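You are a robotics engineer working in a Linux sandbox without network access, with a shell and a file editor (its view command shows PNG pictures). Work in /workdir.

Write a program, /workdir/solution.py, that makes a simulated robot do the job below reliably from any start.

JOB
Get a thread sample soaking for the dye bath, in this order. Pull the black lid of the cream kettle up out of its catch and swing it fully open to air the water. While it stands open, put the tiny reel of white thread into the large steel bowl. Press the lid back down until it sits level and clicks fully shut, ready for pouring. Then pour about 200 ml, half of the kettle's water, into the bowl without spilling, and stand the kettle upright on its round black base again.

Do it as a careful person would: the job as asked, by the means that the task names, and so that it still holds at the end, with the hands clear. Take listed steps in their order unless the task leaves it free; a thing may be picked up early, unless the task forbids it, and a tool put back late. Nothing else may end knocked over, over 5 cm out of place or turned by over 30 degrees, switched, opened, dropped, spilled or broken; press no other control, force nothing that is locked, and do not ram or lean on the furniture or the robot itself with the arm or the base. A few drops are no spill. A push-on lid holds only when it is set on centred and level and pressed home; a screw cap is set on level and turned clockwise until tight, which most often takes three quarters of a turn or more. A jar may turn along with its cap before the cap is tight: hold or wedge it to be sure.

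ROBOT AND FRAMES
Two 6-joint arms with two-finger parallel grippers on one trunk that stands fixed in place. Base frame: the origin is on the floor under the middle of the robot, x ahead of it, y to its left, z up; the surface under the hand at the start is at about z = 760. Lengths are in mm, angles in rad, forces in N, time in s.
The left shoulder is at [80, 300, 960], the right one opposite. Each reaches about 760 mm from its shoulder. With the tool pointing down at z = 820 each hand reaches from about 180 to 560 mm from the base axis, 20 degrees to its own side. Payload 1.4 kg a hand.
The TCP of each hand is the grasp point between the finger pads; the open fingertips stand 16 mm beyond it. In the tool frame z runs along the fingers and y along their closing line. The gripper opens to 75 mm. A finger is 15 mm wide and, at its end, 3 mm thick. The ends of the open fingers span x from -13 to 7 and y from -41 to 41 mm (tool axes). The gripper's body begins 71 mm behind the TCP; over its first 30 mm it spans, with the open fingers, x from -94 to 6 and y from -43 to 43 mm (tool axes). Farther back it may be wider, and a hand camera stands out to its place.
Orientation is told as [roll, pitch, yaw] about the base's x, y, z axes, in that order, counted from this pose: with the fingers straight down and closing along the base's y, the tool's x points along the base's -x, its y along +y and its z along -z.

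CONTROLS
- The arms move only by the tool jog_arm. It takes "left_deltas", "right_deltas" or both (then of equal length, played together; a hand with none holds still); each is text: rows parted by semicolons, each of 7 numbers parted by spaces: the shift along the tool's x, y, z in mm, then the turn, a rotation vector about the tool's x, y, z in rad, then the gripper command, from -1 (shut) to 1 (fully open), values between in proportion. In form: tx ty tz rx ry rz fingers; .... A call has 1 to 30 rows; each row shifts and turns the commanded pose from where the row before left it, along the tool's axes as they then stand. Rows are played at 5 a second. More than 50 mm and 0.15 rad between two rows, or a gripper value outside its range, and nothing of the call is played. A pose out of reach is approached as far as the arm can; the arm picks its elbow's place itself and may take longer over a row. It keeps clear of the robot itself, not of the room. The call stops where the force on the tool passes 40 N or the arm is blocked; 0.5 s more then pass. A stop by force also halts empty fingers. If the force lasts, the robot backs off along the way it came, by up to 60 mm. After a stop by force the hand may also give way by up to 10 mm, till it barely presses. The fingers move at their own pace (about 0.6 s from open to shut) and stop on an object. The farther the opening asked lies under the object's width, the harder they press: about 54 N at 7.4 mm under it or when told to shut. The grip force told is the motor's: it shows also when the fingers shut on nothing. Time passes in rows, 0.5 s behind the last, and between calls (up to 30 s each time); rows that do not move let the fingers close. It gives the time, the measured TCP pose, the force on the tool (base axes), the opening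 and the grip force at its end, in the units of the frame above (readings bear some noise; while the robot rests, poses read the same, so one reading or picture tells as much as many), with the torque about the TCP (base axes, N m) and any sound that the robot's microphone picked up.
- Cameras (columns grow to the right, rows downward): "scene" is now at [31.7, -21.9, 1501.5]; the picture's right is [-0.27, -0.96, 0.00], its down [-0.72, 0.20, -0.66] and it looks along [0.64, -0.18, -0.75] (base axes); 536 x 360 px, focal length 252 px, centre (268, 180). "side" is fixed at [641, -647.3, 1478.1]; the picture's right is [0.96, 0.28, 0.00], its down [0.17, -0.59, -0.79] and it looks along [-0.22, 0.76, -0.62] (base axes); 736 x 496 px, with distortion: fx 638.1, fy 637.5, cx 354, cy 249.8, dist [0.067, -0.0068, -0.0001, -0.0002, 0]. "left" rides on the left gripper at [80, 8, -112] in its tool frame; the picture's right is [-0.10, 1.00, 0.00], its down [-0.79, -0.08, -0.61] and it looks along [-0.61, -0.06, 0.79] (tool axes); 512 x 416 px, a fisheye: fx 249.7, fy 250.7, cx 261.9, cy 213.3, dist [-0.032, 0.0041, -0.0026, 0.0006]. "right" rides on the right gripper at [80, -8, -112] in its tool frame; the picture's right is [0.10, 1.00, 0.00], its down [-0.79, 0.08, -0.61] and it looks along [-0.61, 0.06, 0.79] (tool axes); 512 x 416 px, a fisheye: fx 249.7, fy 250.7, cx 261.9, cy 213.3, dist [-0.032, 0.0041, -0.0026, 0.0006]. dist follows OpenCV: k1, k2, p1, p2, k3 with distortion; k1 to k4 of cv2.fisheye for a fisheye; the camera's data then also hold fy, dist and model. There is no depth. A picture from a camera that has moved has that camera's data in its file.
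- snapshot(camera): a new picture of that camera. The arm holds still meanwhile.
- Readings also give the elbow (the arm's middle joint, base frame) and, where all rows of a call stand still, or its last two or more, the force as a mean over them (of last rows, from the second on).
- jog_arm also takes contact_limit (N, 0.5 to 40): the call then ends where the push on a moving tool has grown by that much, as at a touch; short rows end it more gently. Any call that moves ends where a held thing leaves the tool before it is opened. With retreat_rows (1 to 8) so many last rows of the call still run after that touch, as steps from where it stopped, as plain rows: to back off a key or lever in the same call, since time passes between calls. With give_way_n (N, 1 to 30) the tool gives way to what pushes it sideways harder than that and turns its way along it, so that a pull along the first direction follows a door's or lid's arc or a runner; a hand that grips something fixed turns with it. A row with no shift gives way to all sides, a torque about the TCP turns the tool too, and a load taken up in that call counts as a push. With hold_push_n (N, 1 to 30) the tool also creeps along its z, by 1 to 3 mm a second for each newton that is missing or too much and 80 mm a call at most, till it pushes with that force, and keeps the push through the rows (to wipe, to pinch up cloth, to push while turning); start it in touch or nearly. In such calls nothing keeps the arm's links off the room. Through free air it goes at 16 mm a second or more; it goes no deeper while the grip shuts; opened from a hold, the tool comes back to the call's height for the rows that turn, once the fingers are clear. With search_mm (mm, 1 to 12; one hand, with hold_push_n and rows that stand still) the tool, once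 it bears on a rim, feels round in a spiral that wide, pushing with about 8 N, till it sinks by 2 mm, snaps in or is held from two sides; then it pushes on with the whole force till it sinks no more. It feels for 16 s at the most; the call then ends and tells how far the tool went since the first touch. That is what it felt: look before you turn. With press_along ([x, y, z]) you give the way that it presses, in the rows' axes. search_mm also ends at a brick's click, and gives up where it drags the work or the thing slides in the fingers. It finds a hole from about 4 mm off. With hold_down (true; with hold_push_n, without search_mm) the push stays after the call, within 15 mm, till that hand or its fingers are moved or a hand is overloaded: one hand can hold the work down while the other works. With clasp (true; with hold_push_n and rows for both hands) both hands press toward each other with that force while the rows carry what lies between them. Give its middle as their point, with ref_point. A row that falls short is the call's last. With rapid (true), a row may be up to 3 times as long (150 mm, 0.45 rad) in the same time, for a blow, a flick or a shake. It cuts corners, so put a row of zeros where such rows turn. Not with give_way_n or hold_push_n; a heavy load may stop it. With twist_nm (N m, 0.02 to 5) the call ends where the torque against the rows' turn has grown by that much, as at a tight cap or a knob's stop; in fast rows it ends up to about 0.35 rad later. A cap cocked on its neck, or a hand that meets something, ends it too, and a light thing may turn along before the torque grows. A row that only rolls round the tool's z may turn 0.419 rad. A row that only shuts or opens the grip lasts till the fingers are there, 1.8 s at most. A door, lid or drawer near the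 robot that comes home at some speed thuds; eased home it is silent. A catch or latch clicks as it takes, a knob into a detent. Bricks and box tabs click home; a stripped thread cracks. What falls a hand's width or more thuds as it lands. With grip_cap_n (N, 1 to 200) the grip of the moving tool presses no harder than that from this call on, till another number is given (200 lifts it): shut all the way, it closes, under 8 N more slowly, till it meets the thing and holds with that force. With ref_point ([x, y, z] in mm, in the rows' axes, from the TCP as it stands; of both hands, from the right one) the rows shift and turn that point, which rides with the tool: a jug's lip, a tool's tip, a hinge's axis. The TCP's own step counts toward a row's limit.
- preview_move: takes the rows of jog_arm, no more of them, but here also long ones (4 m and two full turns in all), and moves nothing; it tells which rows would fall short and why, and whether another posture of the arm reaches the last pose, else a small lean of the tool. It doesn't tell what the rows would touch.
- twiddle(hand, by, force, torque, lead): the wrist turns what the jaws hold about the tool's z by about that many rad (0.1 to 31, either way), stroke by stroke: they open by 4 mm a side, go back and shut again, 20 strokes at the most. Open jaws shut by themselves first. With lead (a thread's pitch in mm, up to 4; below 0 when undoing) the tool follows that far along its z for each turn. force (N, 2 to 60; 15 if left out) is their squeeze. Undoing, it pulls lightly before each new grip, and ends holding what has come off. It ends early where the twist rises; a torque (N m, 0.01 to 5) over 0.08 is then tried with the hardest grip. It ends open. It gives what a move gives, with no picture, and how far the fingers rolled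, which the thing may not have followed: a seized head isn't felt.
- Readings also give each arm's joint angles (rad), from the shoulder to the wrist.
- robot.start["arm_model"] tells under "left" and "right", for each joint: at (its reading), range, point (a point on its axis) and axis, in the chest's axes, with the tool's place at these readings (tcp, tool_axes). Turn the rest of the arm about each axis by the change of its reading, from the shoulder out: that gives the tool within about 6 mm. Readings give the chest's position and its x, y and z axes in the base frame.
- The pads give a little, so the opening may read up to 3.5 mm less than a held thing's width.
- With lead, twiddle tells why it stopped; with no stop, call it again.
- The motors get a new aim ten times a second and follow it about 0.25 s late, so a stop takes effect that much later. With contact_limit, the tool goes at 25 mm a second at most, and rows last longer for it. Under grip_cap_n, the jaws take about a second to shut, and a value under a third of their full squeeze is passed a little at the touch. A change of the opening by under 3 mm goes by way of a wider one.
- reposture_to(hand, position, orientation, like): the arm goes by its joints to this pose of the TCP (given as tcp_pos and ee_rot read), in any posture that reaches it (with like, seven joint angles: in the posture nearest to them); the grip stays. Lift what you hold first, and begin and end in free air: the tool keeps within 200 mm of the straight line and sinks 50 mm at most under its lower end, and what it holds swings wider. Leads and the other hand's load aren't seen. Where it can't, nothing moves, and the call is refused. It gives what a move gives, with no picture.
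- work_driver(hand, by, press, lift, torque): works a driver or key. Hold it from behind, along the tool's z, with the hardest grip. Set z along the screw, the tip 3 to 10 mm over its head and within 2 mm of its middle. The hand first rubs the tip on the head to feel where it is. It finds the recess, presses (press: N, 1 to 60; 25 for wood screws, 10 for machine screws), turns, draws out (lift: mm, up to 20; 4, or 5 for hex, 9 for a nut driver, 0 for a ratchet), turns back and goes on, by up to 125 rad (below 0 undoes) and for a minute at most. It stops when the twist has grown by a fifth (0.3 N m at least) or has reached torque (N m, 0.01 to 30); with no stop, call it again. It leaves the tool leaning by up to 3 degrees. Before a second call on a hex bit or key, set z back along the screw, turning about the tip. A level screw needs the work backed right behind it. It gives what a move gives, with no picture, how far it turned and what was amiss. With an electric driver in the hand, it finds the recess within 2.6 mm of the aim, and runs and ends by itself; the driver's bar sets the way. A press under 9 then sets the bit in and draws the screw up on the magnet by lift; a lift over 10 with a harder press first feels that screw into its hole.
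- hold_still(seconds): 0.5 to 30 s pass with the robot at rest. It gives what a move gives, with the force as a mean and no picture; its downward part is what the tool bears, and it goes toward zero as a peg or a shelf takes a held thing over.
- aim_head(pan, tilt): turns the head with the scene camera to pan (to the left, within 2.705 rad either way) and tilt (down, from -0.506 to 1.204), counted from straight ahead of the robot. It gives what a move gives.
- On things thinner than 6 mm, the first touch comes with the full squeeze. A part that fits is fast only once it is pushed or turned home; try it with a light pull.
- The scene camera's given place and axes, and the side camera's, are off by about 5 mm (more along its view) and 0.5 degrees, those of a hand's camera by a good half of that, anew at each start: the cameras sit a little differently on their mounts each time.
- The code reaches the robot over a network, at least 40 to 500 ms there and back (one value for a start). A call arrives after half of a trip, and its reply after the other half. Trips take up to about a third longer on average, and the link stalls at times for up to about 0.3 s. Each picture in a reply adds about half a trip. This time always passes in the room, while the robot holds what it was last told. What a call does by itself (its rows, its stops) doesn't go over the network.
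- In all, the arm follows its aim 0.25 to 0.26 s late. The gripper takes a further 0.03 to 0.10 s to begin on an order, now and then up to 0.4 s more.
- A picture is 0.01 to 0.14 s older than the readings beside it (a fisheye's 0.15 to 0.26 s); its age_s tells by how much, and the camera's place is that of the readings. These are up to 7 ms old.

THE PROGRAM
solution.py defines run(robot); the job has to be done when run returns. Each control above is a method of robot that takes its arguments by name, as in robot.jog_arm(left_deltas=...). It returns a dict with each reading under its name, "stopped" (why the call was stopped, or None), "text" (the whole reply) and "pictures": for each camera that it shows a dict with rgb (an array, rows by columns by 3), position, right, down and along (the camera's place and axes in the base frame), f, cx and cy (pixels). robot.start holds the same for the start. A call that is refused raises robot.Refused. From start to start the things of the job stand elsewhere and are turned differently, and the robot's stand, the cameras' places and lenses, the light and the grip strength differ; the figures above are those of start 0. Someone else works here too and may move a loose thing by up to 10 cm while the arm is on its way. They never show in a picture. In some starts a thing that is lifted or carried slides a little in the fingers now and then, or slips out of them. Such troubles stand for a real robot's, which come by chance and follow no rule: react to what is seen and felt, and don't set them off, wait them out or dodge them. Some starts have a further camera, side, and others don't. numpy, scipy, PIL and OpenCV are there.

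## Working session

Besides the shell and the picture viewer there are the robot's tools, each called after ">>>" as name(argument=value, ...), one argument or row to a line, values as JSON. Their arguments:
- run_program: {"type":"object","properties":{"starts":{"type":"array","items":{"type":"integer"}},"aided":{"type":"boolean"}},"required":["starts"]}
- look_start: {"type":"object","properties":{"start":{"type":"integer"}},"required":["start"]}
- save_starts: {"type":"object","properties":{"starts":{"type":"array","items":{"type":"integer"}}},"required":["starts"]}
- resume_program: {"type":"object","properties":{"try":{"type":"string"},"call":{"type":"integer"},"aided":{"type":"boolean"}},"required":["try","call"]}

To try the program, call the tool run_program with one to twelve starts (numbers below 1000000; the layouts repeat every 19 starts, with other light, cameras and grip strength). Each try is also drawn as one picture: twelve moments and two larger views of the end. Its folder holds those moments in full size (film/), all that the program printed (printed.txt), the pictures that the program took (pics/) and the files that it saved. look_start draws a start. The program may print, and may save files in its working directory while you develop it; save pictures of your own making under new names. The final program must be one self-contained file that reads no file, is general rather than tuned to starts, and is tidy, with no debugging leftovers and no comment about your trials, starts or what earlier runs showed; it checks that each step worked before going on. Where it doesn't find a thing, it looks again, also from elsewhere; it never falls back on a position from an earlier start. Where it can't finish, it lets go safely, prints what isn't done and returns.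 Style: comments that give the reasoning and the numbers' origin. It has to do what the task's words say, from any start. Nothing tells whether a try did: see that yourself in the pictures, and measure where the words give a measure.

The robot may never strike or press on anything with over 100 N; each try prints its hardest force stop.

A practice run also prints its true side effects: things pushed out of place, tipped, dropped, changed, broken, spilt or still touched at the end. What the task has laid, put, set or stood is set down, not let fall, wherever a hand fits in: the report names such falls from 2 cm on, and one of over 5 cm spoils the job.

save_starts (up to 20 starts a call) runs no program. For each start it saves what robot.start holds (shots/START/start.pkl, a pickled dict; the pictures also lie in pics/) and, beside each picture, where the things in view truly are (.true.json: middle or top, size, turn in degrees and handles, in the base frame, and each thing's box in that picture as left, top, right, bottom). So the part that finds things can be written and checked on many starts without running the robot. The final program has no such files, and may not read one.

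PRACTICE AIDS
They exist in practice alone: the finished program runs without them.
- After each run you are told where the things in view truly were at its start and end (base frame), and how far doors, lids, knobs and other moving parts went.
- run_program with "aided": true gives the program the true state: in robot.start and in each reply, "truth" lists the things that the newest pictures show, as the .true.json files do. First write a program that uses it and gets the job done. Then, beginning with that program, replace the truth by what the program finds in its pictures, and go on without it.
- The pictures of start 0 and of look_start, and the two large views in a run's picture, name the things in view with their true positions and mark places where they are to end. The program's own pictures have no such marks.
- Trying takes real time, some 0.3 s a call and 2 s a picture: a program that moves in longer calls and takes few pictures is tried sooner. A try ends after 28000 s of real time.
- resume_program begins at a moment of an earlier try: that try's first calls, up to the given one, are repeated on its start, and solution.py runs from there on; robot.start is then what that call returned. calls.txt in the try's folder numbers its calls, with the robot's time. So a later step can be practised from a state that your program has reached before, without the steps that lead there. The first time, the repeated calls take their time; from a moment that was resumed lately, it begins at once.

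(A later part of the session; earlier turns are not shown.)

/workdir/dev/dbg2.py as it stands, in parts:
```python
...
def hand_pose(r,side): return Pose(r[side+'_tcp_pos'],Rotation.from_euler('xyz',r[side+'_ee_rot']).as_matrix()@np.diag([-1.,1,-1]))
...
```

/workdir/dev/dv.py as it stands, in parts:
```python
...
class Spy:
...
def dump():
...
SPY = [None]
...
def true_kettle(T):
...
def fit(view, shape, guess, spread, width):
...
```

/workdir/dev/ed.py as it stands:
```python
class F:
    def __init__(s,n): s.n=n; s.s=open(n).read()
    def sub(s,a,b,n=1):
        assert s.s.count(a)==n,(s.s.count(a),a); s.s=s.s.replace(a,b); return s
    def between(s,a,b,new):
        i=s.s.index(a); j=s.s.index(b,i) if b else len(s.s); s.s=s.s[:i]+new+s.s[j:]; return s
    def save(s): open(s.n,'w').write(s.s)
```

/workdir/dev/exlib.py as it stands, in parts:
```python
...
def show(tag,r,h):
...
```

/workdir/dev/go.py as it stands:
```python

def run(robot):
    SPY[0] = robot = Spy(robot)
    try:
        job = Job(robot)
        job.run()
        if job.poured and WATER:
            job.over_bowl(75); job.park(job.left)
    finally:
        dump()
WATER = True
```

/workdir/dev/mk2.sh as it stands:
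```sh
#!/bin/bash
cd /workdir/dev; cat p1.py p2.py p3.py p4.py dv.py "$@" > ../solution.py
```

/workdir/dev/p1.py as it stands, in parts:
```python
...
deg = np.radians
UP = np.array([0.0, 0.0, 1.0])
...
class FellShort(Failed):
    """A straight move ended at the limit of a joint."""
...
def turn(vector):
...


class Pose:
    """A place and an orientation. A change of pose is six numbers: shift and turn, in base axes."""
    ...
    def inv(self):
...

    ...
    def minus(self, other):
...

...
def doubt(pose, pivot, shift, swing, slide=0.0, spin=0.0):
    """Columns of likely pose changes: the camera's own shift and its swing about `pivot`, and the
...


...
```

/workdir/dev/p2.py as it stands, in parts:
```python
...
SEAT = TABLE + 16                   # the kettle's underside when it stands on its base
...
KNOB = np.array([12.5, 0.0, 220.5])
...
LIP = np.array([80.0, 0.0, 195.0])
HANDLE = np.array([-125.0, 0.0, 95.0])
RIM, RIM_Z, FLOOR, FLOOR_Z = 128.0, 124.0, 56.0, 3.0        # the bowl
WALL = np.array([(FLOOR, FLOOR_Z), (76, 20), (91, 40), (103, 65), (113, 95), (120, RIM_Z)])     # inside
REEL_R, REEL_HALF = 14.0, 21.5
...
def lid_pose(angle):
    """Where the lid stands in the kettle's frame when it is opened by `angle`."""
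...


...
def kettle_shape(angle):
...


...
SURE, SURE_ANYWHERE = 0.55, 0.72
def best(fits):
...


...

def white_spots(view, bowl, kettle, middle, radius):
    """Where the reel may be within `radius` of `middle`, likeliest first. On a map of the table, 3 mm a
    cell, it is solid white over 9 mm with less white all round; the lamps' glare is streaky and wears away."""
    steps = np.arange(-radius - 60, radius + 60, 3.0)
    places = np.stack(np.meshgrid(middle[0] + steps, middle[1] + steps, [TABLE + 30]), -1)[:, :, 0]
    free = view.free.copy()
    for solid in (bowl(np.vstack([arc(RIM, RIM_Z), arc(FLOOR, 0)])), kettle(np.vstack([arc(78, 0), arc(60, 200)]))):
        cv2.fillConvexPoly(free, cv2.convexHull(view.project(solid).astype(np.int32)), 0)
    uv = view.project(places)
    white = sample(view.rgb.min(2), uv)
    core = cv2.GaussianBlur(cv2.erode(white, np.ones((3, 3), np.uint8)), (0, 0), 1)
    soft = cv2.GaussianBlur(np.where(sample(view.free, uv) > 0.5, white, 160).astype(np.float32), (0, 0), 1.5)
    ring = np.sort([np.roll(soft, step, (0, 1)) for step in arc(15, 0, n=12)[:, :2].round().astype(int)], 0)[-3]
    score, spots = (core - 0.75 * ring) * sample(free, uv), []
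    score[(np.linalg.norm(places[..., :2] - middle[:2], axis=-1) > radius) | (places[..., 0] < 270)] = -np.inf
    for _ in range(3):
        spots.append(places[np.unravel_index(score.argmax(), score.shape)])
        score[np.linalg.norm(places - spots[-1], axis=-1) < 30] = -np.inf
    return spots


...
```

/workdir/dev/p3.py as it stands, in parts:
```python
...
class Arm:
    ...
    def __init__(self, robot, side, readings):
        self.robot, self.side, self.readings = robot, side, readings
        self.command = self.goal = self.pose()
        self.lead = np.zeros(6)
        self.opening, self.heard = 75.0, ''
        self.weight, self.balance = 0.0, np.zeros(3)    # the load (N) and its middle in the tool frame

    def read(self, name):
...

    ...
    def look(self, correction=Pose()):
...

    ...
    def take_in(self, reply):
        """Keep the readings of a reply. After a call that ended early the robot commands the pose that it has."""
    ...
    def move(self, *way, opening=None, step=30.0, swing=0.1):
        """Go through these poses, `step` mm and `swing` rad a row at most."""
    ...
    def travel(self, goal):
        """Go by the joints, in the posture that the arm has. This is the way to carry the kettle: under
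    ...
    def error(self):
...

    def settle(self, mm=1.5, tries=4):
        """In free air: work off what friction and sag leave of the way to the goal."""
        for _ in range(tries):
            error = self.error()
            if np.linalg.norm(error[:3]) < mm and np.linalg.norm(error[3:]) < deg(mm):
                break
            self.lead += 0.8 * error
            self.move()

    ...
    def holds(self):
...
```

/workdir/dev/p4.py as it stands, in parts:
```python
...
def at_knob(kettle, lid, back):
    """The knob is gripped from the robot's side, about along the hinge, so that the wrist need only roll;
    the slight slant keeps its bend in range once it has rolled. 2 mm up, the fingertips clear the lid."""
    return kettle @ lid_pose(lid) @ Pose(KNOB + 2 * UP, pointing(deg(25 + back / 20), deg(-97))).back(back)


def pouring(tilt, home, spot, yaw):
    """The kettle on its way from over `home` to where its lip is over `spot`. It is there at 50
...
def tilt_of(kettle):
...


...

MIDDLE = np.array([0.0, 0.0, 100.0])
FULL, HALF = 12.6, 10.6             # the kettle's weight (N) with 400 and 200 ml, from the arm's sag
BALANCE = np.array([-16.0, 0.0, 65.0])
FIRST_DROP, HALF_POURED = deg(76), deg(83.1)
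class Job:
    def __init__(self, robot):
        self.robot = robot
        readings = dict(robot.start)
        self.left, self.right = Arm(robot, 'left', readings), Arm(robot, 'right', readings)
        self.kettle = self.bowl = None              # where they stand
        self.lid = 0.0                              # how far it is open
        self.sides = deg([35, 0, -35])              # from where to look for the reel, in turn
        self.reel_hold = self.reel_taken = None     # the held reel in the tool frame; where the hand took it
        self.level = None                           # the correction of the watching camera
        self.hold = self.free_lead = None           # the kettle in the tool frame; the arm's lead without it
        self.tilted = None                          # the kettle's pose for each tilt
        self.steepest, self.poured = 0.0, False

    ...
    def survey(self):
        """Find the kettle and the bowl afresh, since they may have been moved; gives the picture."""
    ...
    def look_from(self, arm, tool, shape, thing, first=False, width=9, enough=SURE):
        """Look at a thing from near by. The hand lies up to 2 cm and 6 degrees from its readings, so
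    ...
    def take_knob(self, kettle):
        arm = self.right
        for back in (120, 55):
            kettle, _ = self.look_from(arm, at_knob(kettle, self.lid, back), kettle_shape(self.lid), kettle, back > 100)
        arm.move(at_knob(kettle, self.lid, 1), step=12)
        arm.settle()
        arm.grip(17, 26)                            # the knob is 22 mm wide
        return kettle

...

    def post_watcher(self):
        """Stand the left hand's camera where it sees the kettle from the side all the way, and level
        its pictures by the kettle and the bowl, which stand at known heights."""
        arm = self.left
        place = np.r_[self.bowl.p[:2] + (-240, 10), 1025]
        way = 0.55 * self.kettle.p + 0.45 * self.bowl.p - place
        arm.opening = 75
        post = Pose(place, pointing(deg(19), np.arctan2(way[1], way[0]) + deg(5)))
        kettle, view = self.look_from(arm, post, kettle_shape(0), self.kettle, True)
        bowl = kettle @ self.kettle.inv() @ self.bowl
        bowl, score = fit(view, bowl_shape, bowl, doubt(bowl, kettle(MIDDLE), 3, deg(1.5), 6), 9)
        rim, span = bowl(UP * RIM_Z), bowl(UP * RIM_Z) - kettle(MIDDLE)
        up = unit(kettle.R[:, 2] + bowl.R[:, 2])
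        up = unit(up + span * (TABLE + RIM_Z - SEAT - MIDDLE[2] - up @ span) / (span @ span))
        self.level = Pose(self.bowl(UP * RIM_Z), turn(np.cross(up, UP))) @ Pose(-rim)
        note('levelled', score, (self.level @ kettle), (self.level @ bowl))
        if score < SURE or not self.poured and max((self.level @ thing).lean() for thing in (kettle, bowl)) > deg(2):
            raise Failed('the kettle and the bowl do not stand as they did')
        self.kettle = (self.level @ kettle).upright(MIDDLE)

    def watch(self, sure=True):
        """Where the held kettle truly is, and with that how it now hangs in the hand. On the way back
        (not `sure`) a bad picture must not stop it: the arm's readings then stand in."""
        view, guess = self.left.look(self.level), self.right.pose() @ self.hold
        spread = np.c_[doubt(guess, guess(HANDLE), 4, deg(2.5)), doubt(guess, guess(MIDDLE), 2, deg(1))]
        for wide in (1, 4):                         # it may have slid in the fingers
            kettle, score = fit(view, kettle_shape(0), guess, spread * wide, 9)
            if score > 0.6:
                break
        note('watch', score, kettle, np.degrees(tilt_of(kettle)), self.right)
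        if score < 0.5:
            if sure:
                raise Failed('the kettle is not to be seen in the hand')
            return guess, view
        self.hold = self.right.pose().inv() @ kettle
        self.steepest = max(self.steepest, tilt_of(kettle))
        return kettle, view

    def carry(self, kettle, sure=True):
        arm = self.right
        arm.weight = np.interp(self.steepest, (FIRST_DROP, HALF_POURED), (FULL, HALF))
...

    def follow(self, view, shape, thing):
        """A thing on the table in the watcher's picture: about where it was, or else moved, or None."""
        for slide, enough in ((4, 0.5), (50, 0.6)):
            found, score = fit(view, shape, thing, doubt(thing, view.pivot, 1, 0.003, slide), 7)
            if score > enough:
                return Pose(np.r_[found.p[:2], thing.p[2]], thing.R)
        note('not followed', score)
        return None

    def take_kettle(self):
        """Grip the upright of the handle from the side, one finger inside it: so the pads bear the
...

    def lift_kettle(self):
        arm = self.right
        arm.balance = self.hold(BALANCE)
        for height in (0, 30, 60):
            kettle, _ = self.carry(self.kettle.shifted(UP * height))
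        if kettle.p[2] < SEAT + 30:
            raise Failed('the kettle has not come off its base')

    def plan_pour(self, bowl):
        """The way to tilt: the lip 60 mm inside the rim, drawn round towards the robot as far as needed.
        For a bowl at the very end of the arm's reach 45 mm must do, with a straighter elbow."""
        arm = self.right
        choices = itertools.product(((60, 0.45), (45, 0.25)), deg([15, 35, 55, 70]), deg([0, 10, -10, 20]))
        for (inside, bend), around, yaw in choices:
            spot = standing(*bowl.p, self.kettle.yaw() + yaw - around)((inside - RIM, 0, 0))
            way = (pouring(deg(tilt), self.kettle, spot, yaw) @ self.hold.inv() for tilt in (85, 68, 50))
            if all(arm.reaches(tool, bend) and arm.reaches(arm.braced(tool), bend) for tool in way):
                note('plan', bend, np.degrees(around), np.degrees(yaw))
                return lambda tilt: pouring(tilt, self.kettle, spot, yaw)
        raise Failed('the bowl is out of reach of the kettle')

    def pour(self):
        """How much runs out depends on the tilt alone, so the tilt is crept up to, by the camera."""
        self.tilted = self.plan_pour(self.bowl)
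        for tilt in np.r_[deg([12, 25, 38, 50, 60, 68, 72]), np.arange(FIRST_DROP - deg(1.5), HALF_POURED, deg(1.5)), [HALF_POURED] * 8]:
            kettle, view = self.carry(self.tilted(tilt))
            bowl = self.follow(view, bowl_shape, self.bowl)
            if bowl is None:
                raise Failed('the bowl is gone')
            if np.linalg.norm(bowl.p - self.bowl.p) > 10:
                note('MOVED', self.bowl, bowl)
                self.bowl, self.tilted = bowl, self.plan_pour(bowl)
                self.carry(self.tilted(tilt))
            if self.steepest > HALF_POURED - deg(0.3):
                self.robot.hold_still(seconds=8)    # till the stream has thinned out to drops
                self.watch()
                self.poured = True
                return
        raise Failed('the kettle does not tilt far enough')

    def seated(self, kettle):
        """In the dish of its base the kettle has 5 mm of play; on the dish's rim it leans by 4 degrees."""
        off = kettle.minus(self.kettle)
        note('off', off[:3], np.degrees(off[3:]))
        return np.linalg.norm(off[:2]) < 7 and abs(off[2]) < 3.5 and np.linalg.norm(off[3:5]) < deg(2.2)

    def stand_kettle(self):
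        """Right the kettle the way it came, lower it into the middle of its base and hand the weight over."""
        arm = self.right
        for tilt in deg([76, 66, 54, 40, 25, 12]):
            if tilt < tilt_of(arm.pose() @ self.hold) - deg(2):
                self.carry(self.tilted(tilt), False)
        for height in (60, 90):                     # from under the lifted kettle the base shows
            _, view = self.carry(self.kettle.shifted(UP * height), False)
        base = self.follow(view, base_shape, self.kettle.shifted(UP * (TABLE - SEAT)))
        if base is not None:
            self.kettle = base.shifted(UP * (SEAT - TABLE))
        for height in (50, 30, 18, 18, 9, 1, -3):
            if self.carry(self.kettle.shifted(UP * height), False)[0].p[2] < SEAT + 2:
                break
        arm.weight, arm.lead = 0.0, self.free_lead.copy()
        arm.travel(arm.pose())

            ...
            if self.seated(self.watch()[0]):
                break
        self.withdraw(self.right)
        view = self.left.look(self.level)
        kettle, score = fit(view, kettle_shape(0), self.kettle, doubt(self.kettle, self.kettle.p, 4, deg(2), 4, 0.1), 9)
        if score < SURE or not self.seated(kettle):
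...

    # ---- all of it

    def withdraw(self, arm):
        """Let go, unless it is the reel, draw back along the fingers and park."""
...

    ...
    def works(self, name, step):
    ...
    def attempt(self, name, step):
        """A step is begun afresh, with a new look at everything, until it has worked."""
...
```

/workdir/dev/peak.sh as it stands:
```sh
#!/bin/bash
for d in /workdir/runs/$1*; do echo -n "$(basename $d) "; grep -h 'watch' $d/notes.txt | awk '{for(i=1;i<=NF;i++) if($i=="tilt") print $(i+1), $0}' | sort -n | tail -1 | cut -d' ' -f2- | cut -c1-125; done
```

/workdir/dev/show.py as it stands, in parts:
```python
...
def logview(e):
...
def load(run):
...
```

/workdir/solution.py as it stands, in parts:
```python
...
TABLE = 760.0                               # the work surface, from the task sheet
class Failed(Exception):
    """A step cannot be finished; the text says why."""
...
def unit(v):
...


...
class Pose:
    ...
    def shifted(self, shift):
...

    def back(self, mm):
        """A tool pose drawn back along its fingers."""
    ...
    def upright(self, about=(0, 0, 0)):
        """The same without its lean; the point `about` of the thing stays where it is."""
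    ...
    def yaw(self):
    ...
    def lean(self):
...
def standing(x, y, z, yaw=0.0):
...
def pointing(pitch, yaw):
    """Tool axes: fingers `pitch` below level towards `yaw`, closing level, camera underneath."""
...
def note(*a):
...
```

```bash
cd /workdir/dev; cat > t36.py <<'EOF'
exec(open('/workdir/dev/show.py').read().split("if __name__")[0])
exec(open('/workdir/dev/dv.py').read().split("def kettle_points")[1].join(['def kettle_points','']).split('_fit = fit')[0])
import time
np.set_printoptions(precision=1,suppress=True,linewidth=200)
L={e['n']:e for e in load('026_start1003')}
e=L[97]; hold=hand_pose(e['read'],'right').inv()@Pose(*e['fits'][0]['pose'])
def A(v,hand,guess,sw,sh):
    fits=[]
    for slide,spin in itertools.product((0,30,55),deg([0,-25,25,-50,50])):
        pose=guess@Pose(HANDLE,turn(UP*spin))@Pose(-HANDLE-UP*slide)
        fits.append(fit(v,kettle_shape(0),pose,doubt(pose,hand.p,sh,deg(sw)),9))
    return fits
for n in (99,101,103,105,107,109,111,113):
    e=L[n]; v=logview(e); v.pose=Pose(*e['fits'][0]['view']); hand=hand_pose(e['read'],'right'); k=true_kettle({t['name']:t for t in e['truth']})
    for sw,sh in ((10,6),(14,8)):
        t=time.time(); fits=A(v,hand,hand@hold,sw,sh); q,s=best(fits); d=q.minus(k)
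        print(n,sw,'%.2f'%s,d[:3],np.degrees(d[3:]),'%.1fs'%(time.time()-t),' '.join('%.2f'%f[1] for f in fits))
EOF
python3 t36.py
```

```text
99 10 0.81 [-34.4  17.9  30.2] [13.3  2.6 10.9] 16.5s 0.79 0.43 0.70 0.44 0.41 0.81 0.81 0.81 0.32 0.31 0.81 0.37 0.81 0.39 0.39
99 14 0.81 [-32.3  16.2  30.2] [12.9  2.1 11. ] 14.3s 0.80 0.80 0.80 0.35 0.32 0.81 0.81 0.81 0.34 0.40 0.81 0.81 0.81 0.39 0.46
101 10 0.77 [-2.5  1.3  0.9] [-1.2 -0.8  1.8] 16.8s 0.33 0.35 0.43 0.40 0.40 0.40 0.75 0.41 0.77 0.40 0.77 0.76 0.37 0.76 0.34
101 14 0.77 [-3.9  2.3  0.2] [-0.4 -0.2  1.3] 15.9s 0.44 0.58 0.44 0.75 0.46 0.45 0.77 0.38 0.77 0.39 0.77 0.77 0.39 0.77 0.41
103 10 0.85 [-4.8  3.  -0. ] [-0.3 -0.2  1.7] 15.0s 0.35 0.41 0.37 0.49 0.28 0.39 0.85 0.40 0.84 0.35 0.85 0.84 0.47 0.84 0.28
103 14 0.85 [-3.4  1.7 -0.2] [-0.6 -0.4  1.4] 15.9s 0.43 0.46 0.40 0.50 0.43 0.47 0.85 0.39 0.85 0.27 0.43 0.85 0.47 0.85 0.39
105 10 0.84 [-2.4  1.5 -0.5] [-0.7 -0.6  1.2] 15.3s 0.33 0.38 0.36 0.39 0.42 0.43 0.84 0.38 0.84 0.36 0.42 0.84 0.42 0.83 0.35
105 14 0.85 [-4.   2.8 -0.3] [-0.5 -0.4  1.3] 16.6s 0.39 0.50 0.37 0.53 0.40 0.45 0.84 0.41 0.85 0.39 0.85 0.84 0.46 0.84 0.42
107 10 0.83 [-2.4  1.1 -0.5] [-0.7 -0.6  1.1] 15.1s 0.34 0.38 0.38 0.45 0.29 0.45 0.83 0.42 0.83 0.40 0.74 0.83 0.44 0.83 0.31
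107 14 0.83 [-2.8  1.5 -0.4] [-0.6 -0.6  1.2] 15.3s 0.35 0.49 0.34 0.50 0.42 0.46 0.83 0.48 0.83 0.38 0.83 0.83 0.45 0.83 0.42
109 10 0.83 [-3.4  2.7 -0.2] [-0.3 -0.6  1.4] 16.6s 0.31 0.39 0.35 0.45 0.33 0.43 0.83 0.38 0.83 0.40 0.83 0.83 0.38 0.82 0.42
109 14 0.84 [-4.3  3.2 -0.2] [-0.1 -0.4  1.4] 15.6s 0.41 0.59 0.32 0.45 0.37 0.43 0.83 0.43 0.84 0.42 0.65 0.83 0.40 0.83 0.36
111 10 0.81 [-2.2  1.2 -0.5] [-0.9 -1.1  1.5] 17.3s 0.33 0.38 0.34 0.62 0.33 0.38 0.81 0.38 0.81 0.27 0.34 0.81 0.38 0.81 0.39
111 14 0.81 [-3.8  2.3 -0.5] [-0.6 -0.7  1.4] 16.1s 0.36 0.53 0.38 0.81 0.39 0.38 0.81 0.39 0.81 0.40 0.42 0.81 0.36 0.81 0.38
113 10 0.84 [-3.2  1.2 -1. ] [-0.3  0.4  0.6] 14.6s 0.42 0.43 0.43 0.77 0.44 0.34 0.82 0.34 0.84 0.36 0.36 0.84 0.35 0.84 0.40
113 14 0.84 [-3.2  1.  -0.9] [-0.4  0.4  0.6] 13.1s 0.41 0.43 0.41 0.83 0.44 0.53 0.83 0.31 0.84 0.34 0.44 0.84 0.41 0.84 0.43
```

```bash
cd /workdir/dev; cp p4.py p4_v3.py; python3 - <<'EOF'
from ed import F
f=F('p2.py')
f.sub('''def white_spots(''','''def locate_held(view, guess, hand):
    """The kettle in the hand: near `guess`, or else slid down as far as its handle's top corner, where
    it twists. A wrong fit stays under 0.6; a right one of the steeply tilted kettle is about 0.7."""
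    fits = [fit(view, kettle_shape(0), guess, np.c_[doubt(guess, hand.p, 4, deg(2.5)), doubt(guess, guess(MIDDLE), 2, deg(1))], 9)]
    for slide, twist in itertools.product((30, 55, 0), deg([0, -35, 35])):
        if best(fits)[1] < 0.64:
            pose = guess @ Pose(HANDLE, turn(UP * twist)) @ Pose(-HANDLE - UP * slide)
            fits.append(fit(view, kettle_shape(0), pose, doubt(pose, hand.p, 8, deg(14)), 9))
    return best(fits)


def white_spots(''')
f.sub('''HANDLE = np.array([-125.0, 0.0, 95.0])
''','''HANDLE = np.array([-125.0, 0.0, 95.0])
MIDDLE = np.array([0.0, 0.0, 100.0])
''')
f.save()
f=F('p3.py')
f.sub('''    def settle(self''','''    def learn(self, part):
        """Friction and sag need up to 20 mm and 3 degrees; what is missing beyond that is an obstacle."""
        limit = np.repeat([25, deg(5)], 3)
        self.lead = np.clip(self.lead + part * self.error(), -limit, limit)

    def wait(self, seconds):
        self.take_in(self.robot.hold_still(seconds=seconds))

    def settle(self''')
f.sub("            self.lead += 0.8 * error\n","            self.learn(0.8)\n")
f.save()
f=F('p4.py')
f.sub("MIDDLE = np.array([0.0, 0.0, 100.0])\n","")
f.sub('''the slight slant keeps its bend in range once it has rolled. 2 mm up, the fingertips clear the lid."""
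    return kettle @ lid_pose(lid) @ Pose(KNOB + 2 * UP, pointing(deg(25 + back / 20), deg(-97))).back(back)''',
'''the slight slant keeps its bend in range once it has rolled. The fingers' middle lies 2.5 mm off the TCP."""
    return kettle @ lid_pose(lid) @ Pose(KNOB, pointing(deg(25 + back / 20), deg(-97))) @ Pose((2.5, 0, -back))''')
f.sub("        for back in (120, 55):\n            kettle, _ = self.look_from(arm, at_knob","        for back in (120, 55, 20):\n            kettle, _ = self.look_from(arm, at_knob")
f.sub("        arm.move(at_knob(kettle, self.lid, 1), step=12)\n","        arm.move(at_knob(kettle, self.lid, 4), step=12)      # any deeper, and the fingertips would meet the lid\n")
f.sub('''        self.level = None                           # the correction of the watching camera
''','''        self.post = self.level = None               # the watching hand's pose; the correction of its camera
        self.home = None                            # the kettle's pose on its base
''')
f.between("    def post_watcher(self):","    def follow(self",'''    def post_watcher(self):
        """Stand the left hand's camera where it sees the kettle from the side all the way. Its pictures
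        are levelled once, while the kettle is still on its base: by the known heights of kettle and bowl."""
        if self.level is None:
            place = np.r_[self.bowl.p[:2] + (-240, 10), 1025]
            way = 0.55 * self.kettle.p + 0.45 * self.bowl.p - place
            self.post = Pose(place, pointing(deg(19), np.arctan2(way[1], way[0]) + deg(5)))
        self.left.opening = 75
        kettle, view = self.look_from(self.left, self.post, kettle_shape(0), self.kettle, True)
        bowl = (self.level.inv() if self.level else kettle @ self.kettle.inv()) @ self.bowl
        bowl, score = fit(view, bowl_shape, bowl, doubt(bowl, kettle(MIDDLE), 3, deg(1.5), 6), 9)
        if score < SURE:
            raise Failed('the bowl is not where it was')
        if self.level is None:
            rim, span = bowl(UP * RIM_Z), bowl(UP * RIM_Z) - kettle(MIDDLE)
            up = unit(kettle.R[:, 2] + bowl.R[:, 2])
            up = unit(up + span * (TABLE + RIM_Z - SEAT - MIDDLE[2] - up @ span) / (span @ span))
            level = Pose(self.bowl(UP * RIM_Z), turn(np.cross(up, UP))) @ Pose(-rim)
            if max((level @ thing).lean() for thing in (kettle, bowl)) > deg(2):
                raise Failed('the kettle and the bowl do not stand level')
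            self.level, self.home = level, (level @ kettle).upright(MIDDLE)
        self.kettle, self.bowl = self.level @ kettle, standing(*(self.level @ bowl)(UP * RIM_Z)[:2], TABLE)
        note('levelled', score, self.kettle, (self.level @ bowl))

    def watch(self, sure=True):
        """Where the held kettle truly is, and with that how it now hangs in the hand. It creeps by up to
        12 mm and 4 degrees between two looks; more is a slip, which is looked at again once it is over.
        On the way back (not `sure`) neither that nor a bad picture must stop it."""
        arm, trouble = self.right, None
        for _ in range(3):
            if not arm.holds():
                raise Failed('the kettle has slipped out of the fingers')
            view, guess = self.left.look(self.level), arm.pose() @ self.hold
            kettle, score = locate_held(view, guess, arm.pose())
            note('watch', score, kettle, np.degrees(tilt_of(kettle)), arm)
            if score < SURE:
                kettle = guess
            self.hold = arm.pose().inv() @ kettle
            self.steepest = max(self.steepest, tilt_of(kettle))
            jump = np.linalg.norm(kettle(MIDDLE) - guess(MIDDLE)) > 20 or np.linalg.norm(kettle.minus(guess)[3:]) > deg(8)
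            if score > SURE and not jump:
                break
            trouble = 'the kettle has slid in the fingers' if jump else trouble or 'the kettle is not to be seen'
            arm.wait(1)
        if sure and trouble:
            raise Failed(trouble)
        return kettle, view

    def carry(self, kettle, sure=True):
        arm = self.right
        arm.weight = np.interp(self.steepest, (FIRST_DROP, HALF_POURED), (FULL, HALF))
        arm.balance = self.hold(BALANCE)
        arm.learn(0.7)
        arm.travel(kettle @ self.hold.inv())
        return self.watch(sure)

''')
f.between("    def lift_kettle(self):","    def plan_pour",'''    def lift_kettle(self, sure=True):
        start = (self.right.pose() @ self.hold).upright(MIDDLE)
        for height in (0, 30, 60):
            kettle, _ = self.carry(start.shifted(UP * height), sure)
        if sure and kettle.p[2] < start.p[2] + 30:
            raise Failed('the kettle has not come off its base')

''')
f.sub("spot = standing(*bowl.p, self.kettle.yaw() + yaw - around)","spot = standing(*bowl.p, self.home.yaw() + yaw - around)")
f.sub("pouring(deg(tilt), self.kettle, spot, yaw)","pouring(deg(tilt), self.home, spot, yaw)")
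f.sub("pouring(tilt, self.kettle, spot, yaw)","pouring(tilt, self.home, spot, yaw)")
f.sub("                self.robot.hold_still(seconds=8)    # till the stream has thinned out to drops\n                self.watch()\n                self.poured = True\n",
      "                self.right.wait(8)                  # till the stream has thinned out to drops\n                self.poured = True\n                self.watch(False)\n")
f.sub("        off = kettle.minus(self.kettle)\n","        off = kettle.minus(self.home)\n")
f.between("    def stand_kettle(self):","    # ---- all of it",'''    def lower_kettle(self):
        """Into the middle of the base, which shows from under the lifted kettle; then hand the weight over."""
        arm = self.right
        for height in (60, 90):
            _, view = self.carry(self.home.shifted(UP * height), False)
        base = self.follow(view, base_shape, self.home.shifted(UP * (TABLE - SEAT)))
        if base is not None:
            self.home = base.shifted(UP * (SEAT - TABLE))
        for height in (50, 30, 18, 18, 9, 1, -3):
            if self.carry(self.home.shifted(UP * height), False)[0].p[2] < SEAT + 2:
                break
        arm.weight, arm.lead = 0.0, self.free_lead.copy()
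        arm.travel(arm.pose())

    def stand_kettle(self):
        """Right the kettle the way it came, and set it down until it sits."""
        for tilt in deg([76, 66, 54, 40, 25, 12]):
            if self.tilted and tilt < tilt_of(self.right.pose() @ self.hold) - deg(2):
                self.carry(self.tilted(tilt), False)
        self.lower_kettle()
        for _ in range(3):
            if self.seated(self.watch(False)[0]):
                break
            self.lift_kettle(False)
            self.lower_kettle()

    def pour_water(self):
        self.survey()
        self.post_watcher()
        if not (self.poured and self.seated(self.kettle)):
            self.take_kettle()
            self.lift_kettle()
            if not self.poured:
                self.pour()
            self.stand_kettle()
            self.withdraw(self.right)
            view = self.left.look(self.level)
            kettle, score = fit(view, kettle_shape(0), self.home, doubt(self.home, self.home.p, 4, deg(2), 4, 0.1), 9)
            if score < SURE or not self.seated(kettle):
                raise Failed('the kettle does not sit on its base')

''')
f.save()
EOF
./mk2.sh go.py; python3 -c "exec(open('../solution.py').read())"
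```

```text
(no output)
```

>>> run_program(
  starts=[1003,2011],
  aided=true,
)

```text
start 1003: the program ran to its end; ended at 314 s after 185 calls; force stops 0; side effects: none; picture: runs/028_start1003/film.png
truly, at the start (base frame, mm): kettle lid middle [561.0, -93.0, 975.0], turned to -0.0 degrees (shut 0.0, open 82.0); thread spool middle [342.0, 359.0, 781.0], turned -43.0 degrees; dye bowl middle [561.0, 171.0, 822.0], turned -100.0 degrees; kettle middle [560.0, -121.0, 874.0], turned -90.0 degrees; kettle plug middle [540.0, -330.0, 781.0], turned -90.0 degrees; kettle switch middle [463.0, -145.0, 798.0], turned to 0.0 degrees (shut 0.0, open 14.0); kettle base cord middle [569.0, -218.0, 769.0]; kettle base middle [560.0, -90.0, 771.0], turned -90.0 degrees; ball winder crank middle [660.0, -570.0, 823.0], turned to 0.0 degrees (shut 0.0, open 360.0); ball winder core middle [740.0, -130.0, 807.0], turned -90.0 degrees; ball winder core middle [800.0, -210.0, 807.0], turned -90.0 degrees
truly, at the end (base frame, mm): kettle lid middle [562.0, -93.0, 975.0], turned to -0.0 degrees (shut 0.0, open 82.0); thread spool middle [599.0, 163.0, 778.0], turned 134.0 degrees; dye bowl middle [561.0, 171.0, 822.0], turned -100.0 degrees; kettle middle [561.0, -121.0, 874.0], turned -90.0 degrees; kettle plug middle [540.0, -330.0, 781.0], turned -90.0 degrees; kettle switch middle [465.0, -146.0, 798.0], turned to 0.0 degrees (shut 0.0, open 14.0); ball winder crank middle [660.0, -570.0, 823.0], turned to 0.0 degrees (shut 0.0, open 360.0); kettle base cord middle [569.0, -218.0, 769.0]; taut yarn hank middle [676.0, 650.0, 813.0], turned -90.0 degrees
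truly, parts that move: kettle lid turns from 0 (shut) to 82 (open) degrees: -0 at the start, -0 to 82 on the way, -0 at the end; kettle switch turns from 0 (shut) to 14 (open) degrees: 0 at the start, 0 to 0 on the way, 0 at the end; ball winder crank turns from 0 (shut) to 360 (open) degrees: 0 at the start, 0 to 0 on the way, 0 at the end; ball winder chuck turns from 0 (shut) to 360 (open) degrees: 0 at the start, 0 to 0 on the way, 0 at the end; spool winder run key slides from 0 (shut) to 2 (open) mm: -0 at the start, -0 to -0 on the way, -0 at the end
open the lid: a pose is out of reach
done

start 2011: the program ran to its end; ended at 341 s after 180 calls; force stops 0; side effects: none; picture: runs/028_start2011/film.png
truly, at the start (base frame, mm): kettle lid middle [611.0, -143.0, 975.0], turned to -0.0 degrees (shut 0.0, open 82.0); thread spool middle [399.0, 265.0, 781.0], turned -158.0 degrees; dye bowl middle [640.0, 106.0, 822.0], turned 4.0 degrees; kettle middle [610.0, -171.0, 874.0], turned -90.0 degrees; kettle switch middle [513.0, -195.0, 798.0], turned to 0.0 degrees (shut 0.0, open 14.0); kettle plug middle [590.0, -380.0, 781.0], turned -90.0 degrees; kettle base cord middle [619.0, -268.0, 769.0]; kettle base middle [610.0, -140.0, 771.0], turned -90.0 degrees; ball winder core middle [790.0, -180.0, 807.0], turned -90.0 degrees
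truly, at the end (base frame, mm): kettle lid middle [612.0, -142.0, 975.0], turned to -0.0 degrees (shut 0.0, open 82.0); thread spool middle [675.0, 98.0, 778.0], turned -69.0 degrees; dye bowl middle [640.0, 106.0, 822.0], turned 4.0 degrees; kettle middle [612.0, -170.0, 874.0], turned -89.0 degrees; kettle plug middle [590.0, -380.0, 781.0], turned -90.0 degrees; kettle switch middle [516.0, -195.0, 798.0], turned to 0.0 degrees (shut 0.0, open 14.0); kettle base cord middle [619.0, -268.0, 769.0]
truly, parts that move: kettle lid turns from 0 (shut) to 82 (open) degrees: -0 at the start, -0 to 82 on the way, -0 at the end; kettle switch turns from 0 (shut) to 14 (open) degrees: 0 at the start, 0 to 0 on the way, 0 at the end; ball winder crank turns from 0 (shut) to 360 (open) degrees: 0 at the start, 0 to 0 on the way, 0 at the end; ball winder chuck turns from 0 (shut) to 360 (open) degrees: 0 at the start, 0 to 0 on the way, 0 at the end
done
```

```bash
cd /workdir/dev; ./peak.sh 028; grep -v -E 'watch|kettle_round|reel_shape' ../runs/028_start1003/notes.txt | head -24 | cut -c1-230; sed -n 14,28p ../runs/028_start1003/calls.txt | tr '\n' ';'; grep -h -E 'kettle_shape' ../runs/028_start2011/notes.txt | head -7;  python3 t35.py 2>/dev/null | tail -0
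```

```text
028_start1003 #143 t=246 watch 0.75 true [ 547.5 -100.4  968.9] tilt 82.79 lean -0.3 | fit-true [ 0.1 -0.2  0.5] [-0.8  0.5 -0.1] | err [-0
028_start2011 #139 t=272 watch 0.70 true [ 626.5 -165.3  969.3] tilt 82.33 lean -0.7 | fit-true [-1.2  1.1  0.4] [-0.4  0.6  0.6] | err [-0
      fit #6 kettle_body 0.9 [-3.9  1.3  2.2] [-0.   0.1 -0.1]
      fit #6 bowl_shape 0.85 [-13.9  -6.1   9.5] [ 0.1 -0.6 -0. ]
#6 t=9 survey 0.90 0.85 <[556.5 -90.3 784.8] [ 0.  0. 90.]> <[561.1 168.9 769.5] [ 0.1 -0.6 -0. ]>
      fit #8 kettle_body 0.89 [ -3.7 -11.  -12.6] [-2.6  1.1  2.7]
#8 t=19 lid 1.00 0.76
      fit #10 kettle_shape 0.81 [-2.6 -4.2  4.8] [-0.7  0.8  0.1]
      fit #13 kettle_shape 0.8 [ 2.6 -1.6  0.8] [ 0.1  0.2 -0.5]
      fit #15 kettle_shape 0.78 [1.8 0.7 0. ] [-0.  -0.3 -0.4]
   !! 23 43.2 None ["right hand out of reach, approached as far as the arm can: row 1 (row 1: the arm can't take that pose from this posture; short by 0.0 mm and 0.052 rad)"]
#23 t=43 TROUBLE open the lid a pose is out of reach
      fit #27 kettle_body 0.88 [-1.7  0.7  3.7] [-0.  -0.   0.6]
      fit #27 bowl_shape 0.85 [-13.9  -6.1   9.6] [ 0.1 -0.6 -0. ]
#27 t=51 survey 0.88 0.85 <[555.7 -90.4 785.2] [-0.1  0.  90.7]> <[561.1 168.9 769.6] [ 0.1 -0.6 -0. ]>
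      fit #30 kettle_body 0.92 [ -3. -12. -12.] [-2.7  1.   2.7]
#30 t=62 lid 82.00 0.68
      fit #34 kettle_body 0.88 [-1.7  0.7  3.6] [-0.  -0.   0.6]
      fit #34 bowl_shape 0.85 [-13.9  -6.1   9.6] [ 0.1 -0.6 -0. ]
#34 t=70 survey 0.88 0.85 <[555.6 -90.4 785.3] [-0.1  0.  90.7]> <[561.1 168.9 769.6] [ 0.1 -0.6 -0. ]>
#38 t=81 reel? [351. 361. 790.] 0.92 <[350.3 363.3 776. ] [ 0.5 -0.2  1.1]>
#47 t=99 place pitch 72
      fit #50 bowl_shape 0.68 [ 6.1 -0.8  8.7] [-0.4 -2.3 -0.1]
#50 t=105 place pitch 72
      fit #53 bowl_shape 0.7 [-0.8  2.7 -0.4] [ 0.5  0.1 -0.2]
#53 t=108 place pitch 72
14 28.1 s jog_arm;15 28.5 s snapshot;16 30.7 s jog_arm;17 31.8 s jog_arm;18 32.8 s jog_arm;19 33.7 s jog_arm;20 34.7 s jog_arm;21 36.1 s jog_arm;22 41.6 s jog_arm;23 43.2 s jog_arm;24 45.6 s jog_arm;25 49.7 s jog_arm;26 50.9 s aim_head;27 51.2 s snapshot;28 60.9 s jog_arm;      fit #10 kettle_shape 0.79 [-0.5  3.4  1.8] [ 0.5 -0.8  0. ]
      fit #13 kettle_shape 0.82 [ 1.2 -0.  -1.4] [ 0.1  0.1 -0.5]
      fit #16 kettle_shape 0.81 [0.8 1.  0.1] [-0.1 -0.3 -0.3]
      fit #72 kettle_shape 0.86 [ 2.  -2.9 -3.6] [-0.2  0.8 -0.3]
      fit #75 kettle_shape 0.83 [0.7 4.5 1.3] [ 0.2 -0.3 -0. ]
      fit #77 kettle_shape 0.78 [0.5 2.3 1.6] [ 0.4 -0.3 -0.3]
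      fit #93 kettle_shape 0.86 [ 7.3 -9.1 33. ] [-4.  -0.9  1.9]
```

```bash
cd /workdir/dev; cat > e15.py <<'EOF'

def run(robot):
    print(robot.start['text'])
    for rows in ('0 0 0 0 0 0 -1', '0 0 0 0 0 0 0.33', '0 0 0 0 0 0.03 0.33', '0 0 0 0 0 -0.03 0.33', '0 0 -10 0 0 0 0.33'):
        print(rows, robot.preview_move(right_deltas=rows)['text'])
    print(robot.jog_arm(right_deltas='0 0 0 0 0 0 0.33')['text'])
EOF
./mk2.sh e15.py
```

```text
(no output)
```

>>> resume_program(
  try="028_start1003",
  call=22,
)

```text
start 1003: the program ran to its end; ended at 45 s after 6 calls; force stops 0; side effects: none; picture: runs/029_start1003/film.png
truly, at the start (base frame, mm): kettle lid middle [561.0, -93.0, 975.0], turned to -0.0 degrees (shut 0.0, open 82.0); thread spool middle [342.0, 359.0, 781.0], turned -43.0 degrees; dye bowl middle [561.0, 171.0, 822.0], turned -100.0 degrees; kettle middle [560.0, -121.0, 874.0], turned -90.0 degrees; kettle plug middle [540.0, -330.0, 781.0], turned -90.0 degrees; kettle switch middle [463.0, -145.0, 798.0], turned to 0.0 degrees (shut 0.0, open 14.0); kettle base cord middle [569.0, -218.0, 769.0]; kettle base middle [560.0, -90.0, 771.0], turned -90.0 degrees; ball winder crank middle [660.0, -570.0, 823.0], turned to 0.0 degrees (shut 0.0, open 360.0); ball winder core middle [740.0, -130.0, 807.0], turned -90.0 degrees; ball winder core middle [800.0, -210.0, 807.0], turned -90.0 degrees
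truly, at the end (base frame, mm): kettle lid middle [561.0, -143.0, 1032.0], turned to 81.8 degrees (shut 0.0, open 82.0); thread spool middle [342.0, 359.0, 781.0], turned -43.0 degrees; dye bowl middle [561.0, 171.0, 822.0], turned -100.0 degrees; kettle middle [560.0, -121.0, 874.0], turned -90.0 degrees; kettle switch middle [464.0, -146.0, 798.0], turned to 0.0 degrees (shut 0.0, open 14.0); kettle base cord middle [569.0, -218.0, 769.0]; kettle base middle [560.0, -90.0, 771.0], turned -90.0 degrees; kettle plug middle [540.0, -330.0, 781.0], turned -90.0 degrees; ball winder core middle [740.0, -130.0, 807.0], turned -90.0 degrees; ball winder core middle [800.0, -210.0, 807.0], turned -90.0 degrees; empty spool middle [800.0, 10.0, 811.0], turned -90.0 degrees; full spool middle [870.0, -60.0, 811.0], turned -90.0 degrees; empty spool middle [820.0, 90.0, 811.0], turned -90.0 degrees; taut yarn hank middle [676.0, 650.0, 813.0], turned -90.0 degrees
truly, parts that move: kettle lid turns from 0 (shut) to 82 (open) degrees: -0 at the start, -0 to 82 on the way, 81.8 at the end; kettle switch turns from 0 (shut) to 14 (open) degrees: 0 at the start, 0 to 0 on the way, 0 at the end; ball winder crank turns from 0 (shut) to 360 (open) degrees: 0 at the start, 0 to 0 on the way, 0 at the end
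time_s: 41.4
left_tcp_pos: [338.1, 450.5, 1025.2]
left_ee_rot: [0.0, -0.16, 0.009]
left_wrist_force: [-0.4, -0.5, -0.5]
left_wrist_torque: [0.01, 0.0, 0.02]
left_opening: 75.1
left_grasp_force: 0.1
left_joint angles: [-0.473, 0.202, 0.0, 1.403, 1.391, 1.499, -0.459]
left_elbow: [124.2, 331.6, 1217.4]
right_tcp_pos: [561.1, -165.7, 1044.6]
right_ee_rot: [1.37, -0.087, -1.081]
right_wrist_force: [-0.7, 1.5, -0.4]
right_wrist_torque: [-0.24, -0.41, 0.06]
right_opening: 22.3
right_grasp_force: 50.3
right_joint angles: [0.058, 0.239, 0.0, 2.063, -0.513, 1.164, 1.395]
right_elbow: [141.7, -292.1, 1217.7]
right joints allow a turn about the tool's z of: [0.524, -3.491]
chest position: [-0.1, 0.0, 959.9]
chest axes: [[1.0, 0.0, 0.0], [0.0, 1.0, 0.0], [0.0, 0.0, 1.0]]
head pan, tilt: [0.051, 0.902]
0 0 0 0 0 0 -1 every row is in reach
0 0 0 0 0 0 0.33 every row is in reach
0 0 0 0 0 0.03 0.33 every row is in reach
0 0 0 0 0 -0.03 0.33 every row is in reach
0 0 -10 0 0 0 0.33 every row is in reach
time_s: 44.7
left_tcp_pos: [338.2, 450.5, 1025.3]
left_ee_rot: [0.0, -0.162, 0.009]
left_wrist_force: [-0.4, -1.1, -2.5]
left_mean force: [-0.25, -0.39, -0.77]
left_wrist_torque: [-0.03, 0.04, 0.01]
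left_opening: 75.1
left_grasp_force: 0.1
left_joint angles: [-0.473, 0.202, 0.0, 1.403, 1.391, 1.499, -0.459]
left_elbow: [124.2, 331.6, 1217.4]
right_tcp_pos: [560.1, -163.4, 1044.6]
right_ee_rot: [1.37, -0.092, -1.07]
right_wrist_force: [0.1, 0.1, 0.9]
right_mean force: [-0.34, 0.04, 0.4]
right_wrist_torque: [0.02, 0.0, -0.03]
right_opening: 49.6
right_grasp_force: 0.1
right_joint angles: [0.061, 0.239, 0.0, 2.063, -0.513, 1.159, 1.388]
right_elbow: [144.5, -296.5, 1216.5]
right hand out of reach, approached as far as the arm can: row 1 (row 1: the arm can't take that pose from this posture; short by 0.0 mm and 0.07 rad)
right joints allow a turn about the tool's z of: [0.524, -3.491]
chest position: [-0.1, 0.0, 959.9]
chest axes: [[1.0, 0.0, 0.0], [0.0, 1.0, 0.0], [0.0, 0.0, 1.0]]
head pan, tilt: [0.051, 0.902]
```

```bash
cd /workdir/dev; python3 - <<'EOF'
from ed import F
f=F('p3.py')
f.sub('''            self.command = self.goal = self.pose()
            self.lead = np.zeros(6)
            raise Failed(reply['stopped']) if reply['stopped'] else FellShort('a pose is out of reach')
''','''            miss = self.error()
            self.command = self.goal = self.pose()
            self.lead = np.zeros(6)
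            if reply['stopped']:
                raise Failed(reply['stopped'])
            if np.linalg.norm(miss[:3]) > 10 or np.linalg.norm(miss[3:]) > deg(8):
                raise FellShort('a pose is out of reach')
''')
f.save()
EOF
cat > t37.py <<'EOF'
exec(open('/workdir/dev/show.py').read().split("if __name__")[0])
L={e['n']:e for e in load('026_start1003')}
e=L[97]; hold=hand_pose(e['read'],'right').inv()@Pose(*e['fits'][0]['pose'])
level=Pose(*e['fits'][0]['view'])@logview(e).pose.inv()
post=hand_pose(e['read'],'left')
P=lambda q:f'Pose({q.p.tolist()},{q.R.tolist()})'
open('e16.py','w').write(f'''
def run(robot):
    SPY[0] = robot = Spy(robot)
    robot.start.setdefault('arm_model', {pickle.load(open('/workdir/shots/0/start.pkl','rb'))['arm_model']!r})
    try:
        job = Job(robot)
        job.level, job.post, job.hold = {P(level)}, {P(post)}, {P(hold)}
        job.home = job.kettle = standing(559, -89.2, 776, deg(90.5)); job.bowl = standing(559.9, 168, 760)
        arm = job.right; arm.opening = 0; arm.weight = FULL; arm.lead = np.r_[4.2, -.7, 6.8, deg([.1, -.9, -.2])]; job.free_lead = np.r_[.2, -2, -3, 0, 0, 0]
        arm.goal = job.home.shifted(60 * UP) @ job.hold.inv()
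        job.works('watch', job.watch)
        job.works('clear', job.clear_hands)
        job.attempt('pour', job.pour_water)
    finally:
        dump()
''')
EOF
python3 t37.py; ./mk2.sh e16.py; sed -n 97,100p ../runs/026_start1003/calls.txt
```

```text
97 188.1 s snapshot
98 190.2 s reposture_to
99 190.4 s snapshot
100 192.7 s reposture_to
```

>>> resume_program(
  try="026_start1003",
  call=98,
  aided=true,
)

```text
start 1003: the program ran to its end; ended at 221 s after 14 calls; force stops 0; side effects: kettle is still touched; picture: runs/030_start1003/film.png
truly, at the start (base frame, mm): kettle lid middle [561.0, -93.0, 975.0], turned to -0.0 degrees (shut 0.0, open 82.0); thread spool middle [342.0, 359.0, 781.0], turned -43.0 degrees; dye bowl middle [561.0, 171.0, 822.0], turned -100.0 degrees; kettle middle [560.0, -121.0, 874.0], turned -90.0 degrees; kettle plug middle [540.0, -330.0, 781.0], turned -90.0 degrees; kettle switch middle [463.0, -145.0, 798.0], turned to 0.0 degrees (shut 0.0, open 14.0); kettle base cord middle [569.0, -218.0, 769.0]; kettle base middle [560.0, -90.0, 771.0], turned -90.0 degrees; ball winder crank middle [660.0, -570.0, 823.0], turned to 0.0 degrees (shut 0.0, open 360.0); ball winder core middle [740.0, -130.0, 807.0], turned -90.0 degrees; ball winder core middle [800.0, -210.0, 807.0], turned -90.0 degrees
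truly, at the end (base frame, mm): kettle lid middle [681.0, -110.0, 981.0], turned to -0.0 degrees (shut 0.0, open 82.0); thread spool middle [587.0, 173.0, 778.0], turned 137.0 degrees; dye bowl middle [561.0, 171.0, 822.0], turned -100.0 degrees; kettle middle [611.0, -124.0, 905.0], turned -126.0 degrees; kettle base top [561.0, -96.0, 777.0], turned 2.0 degrees; kettle switch middle [496.0, -76.0, 892.0], turned to -0.0 degrees (shut 0.0, open 14.0); kettle base cord middle [569.0, -219.0, 769.0]; kettle base middle [561.0, -96.0, 771.0], turned -88.0 degrees; kettle plug middle [540.0, -330.0, 781.0], turned -90.0 degrees; ball winder core middle [740.0, -130.0, 807.0], turned -90.0 degrees; ball winder core middle [800.0, -210.0, 807.0], turned -90.0 degrees; empty spool middle [800.0, 10.0, 811.0], turned -90.0 degrees; full spool middle [870.0, -60.0, 811.0], turned -90.0 degrees; empty spool middle [820.0, 90.0, 811.0], turned -90.0 degrees; ball winder chuck middle [810.0, -498.0, 811.0], turned to 0.0 degrees (shut 0.0, open 360.0); ball winder crank middle [660.0, -570.0, 823.0], turned to 0.0 degrees (shut 0.0, open 360.0)
truly, parts that move: kettle lid turns from 0 (shut) to 82 (open) degrees: -0 at the start, -0 to 82 on the way, -0 at the end; kettle switch turns from 0 (shut) to 14 (open) degrees: 0 at the start, 0 to 0 on the way, -0 at the end; ball winder crank turns from 0 (shut) to 360 (open) degrees: 0 at the start, 0 to 0 on the way, 0 at the end; ball winder chuck turns from 0 (shut) to 360 (open) degrees: 0 at the start, 0 to 0 on the way, 0 at the end; spool winder run key slides from 0 (shut) to 2 (open) mm: -0 at the start, -0 to -0 on the way, -0 at the end
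watch: the kettle has slid in the fingers
clear: a pose is out of reach
pour: the kettle or the bowl is not to be seen
clear the hands: a pose is out of reach
clear the hands: a pose is out of reach
clear the hands: a pose is out of reach
```

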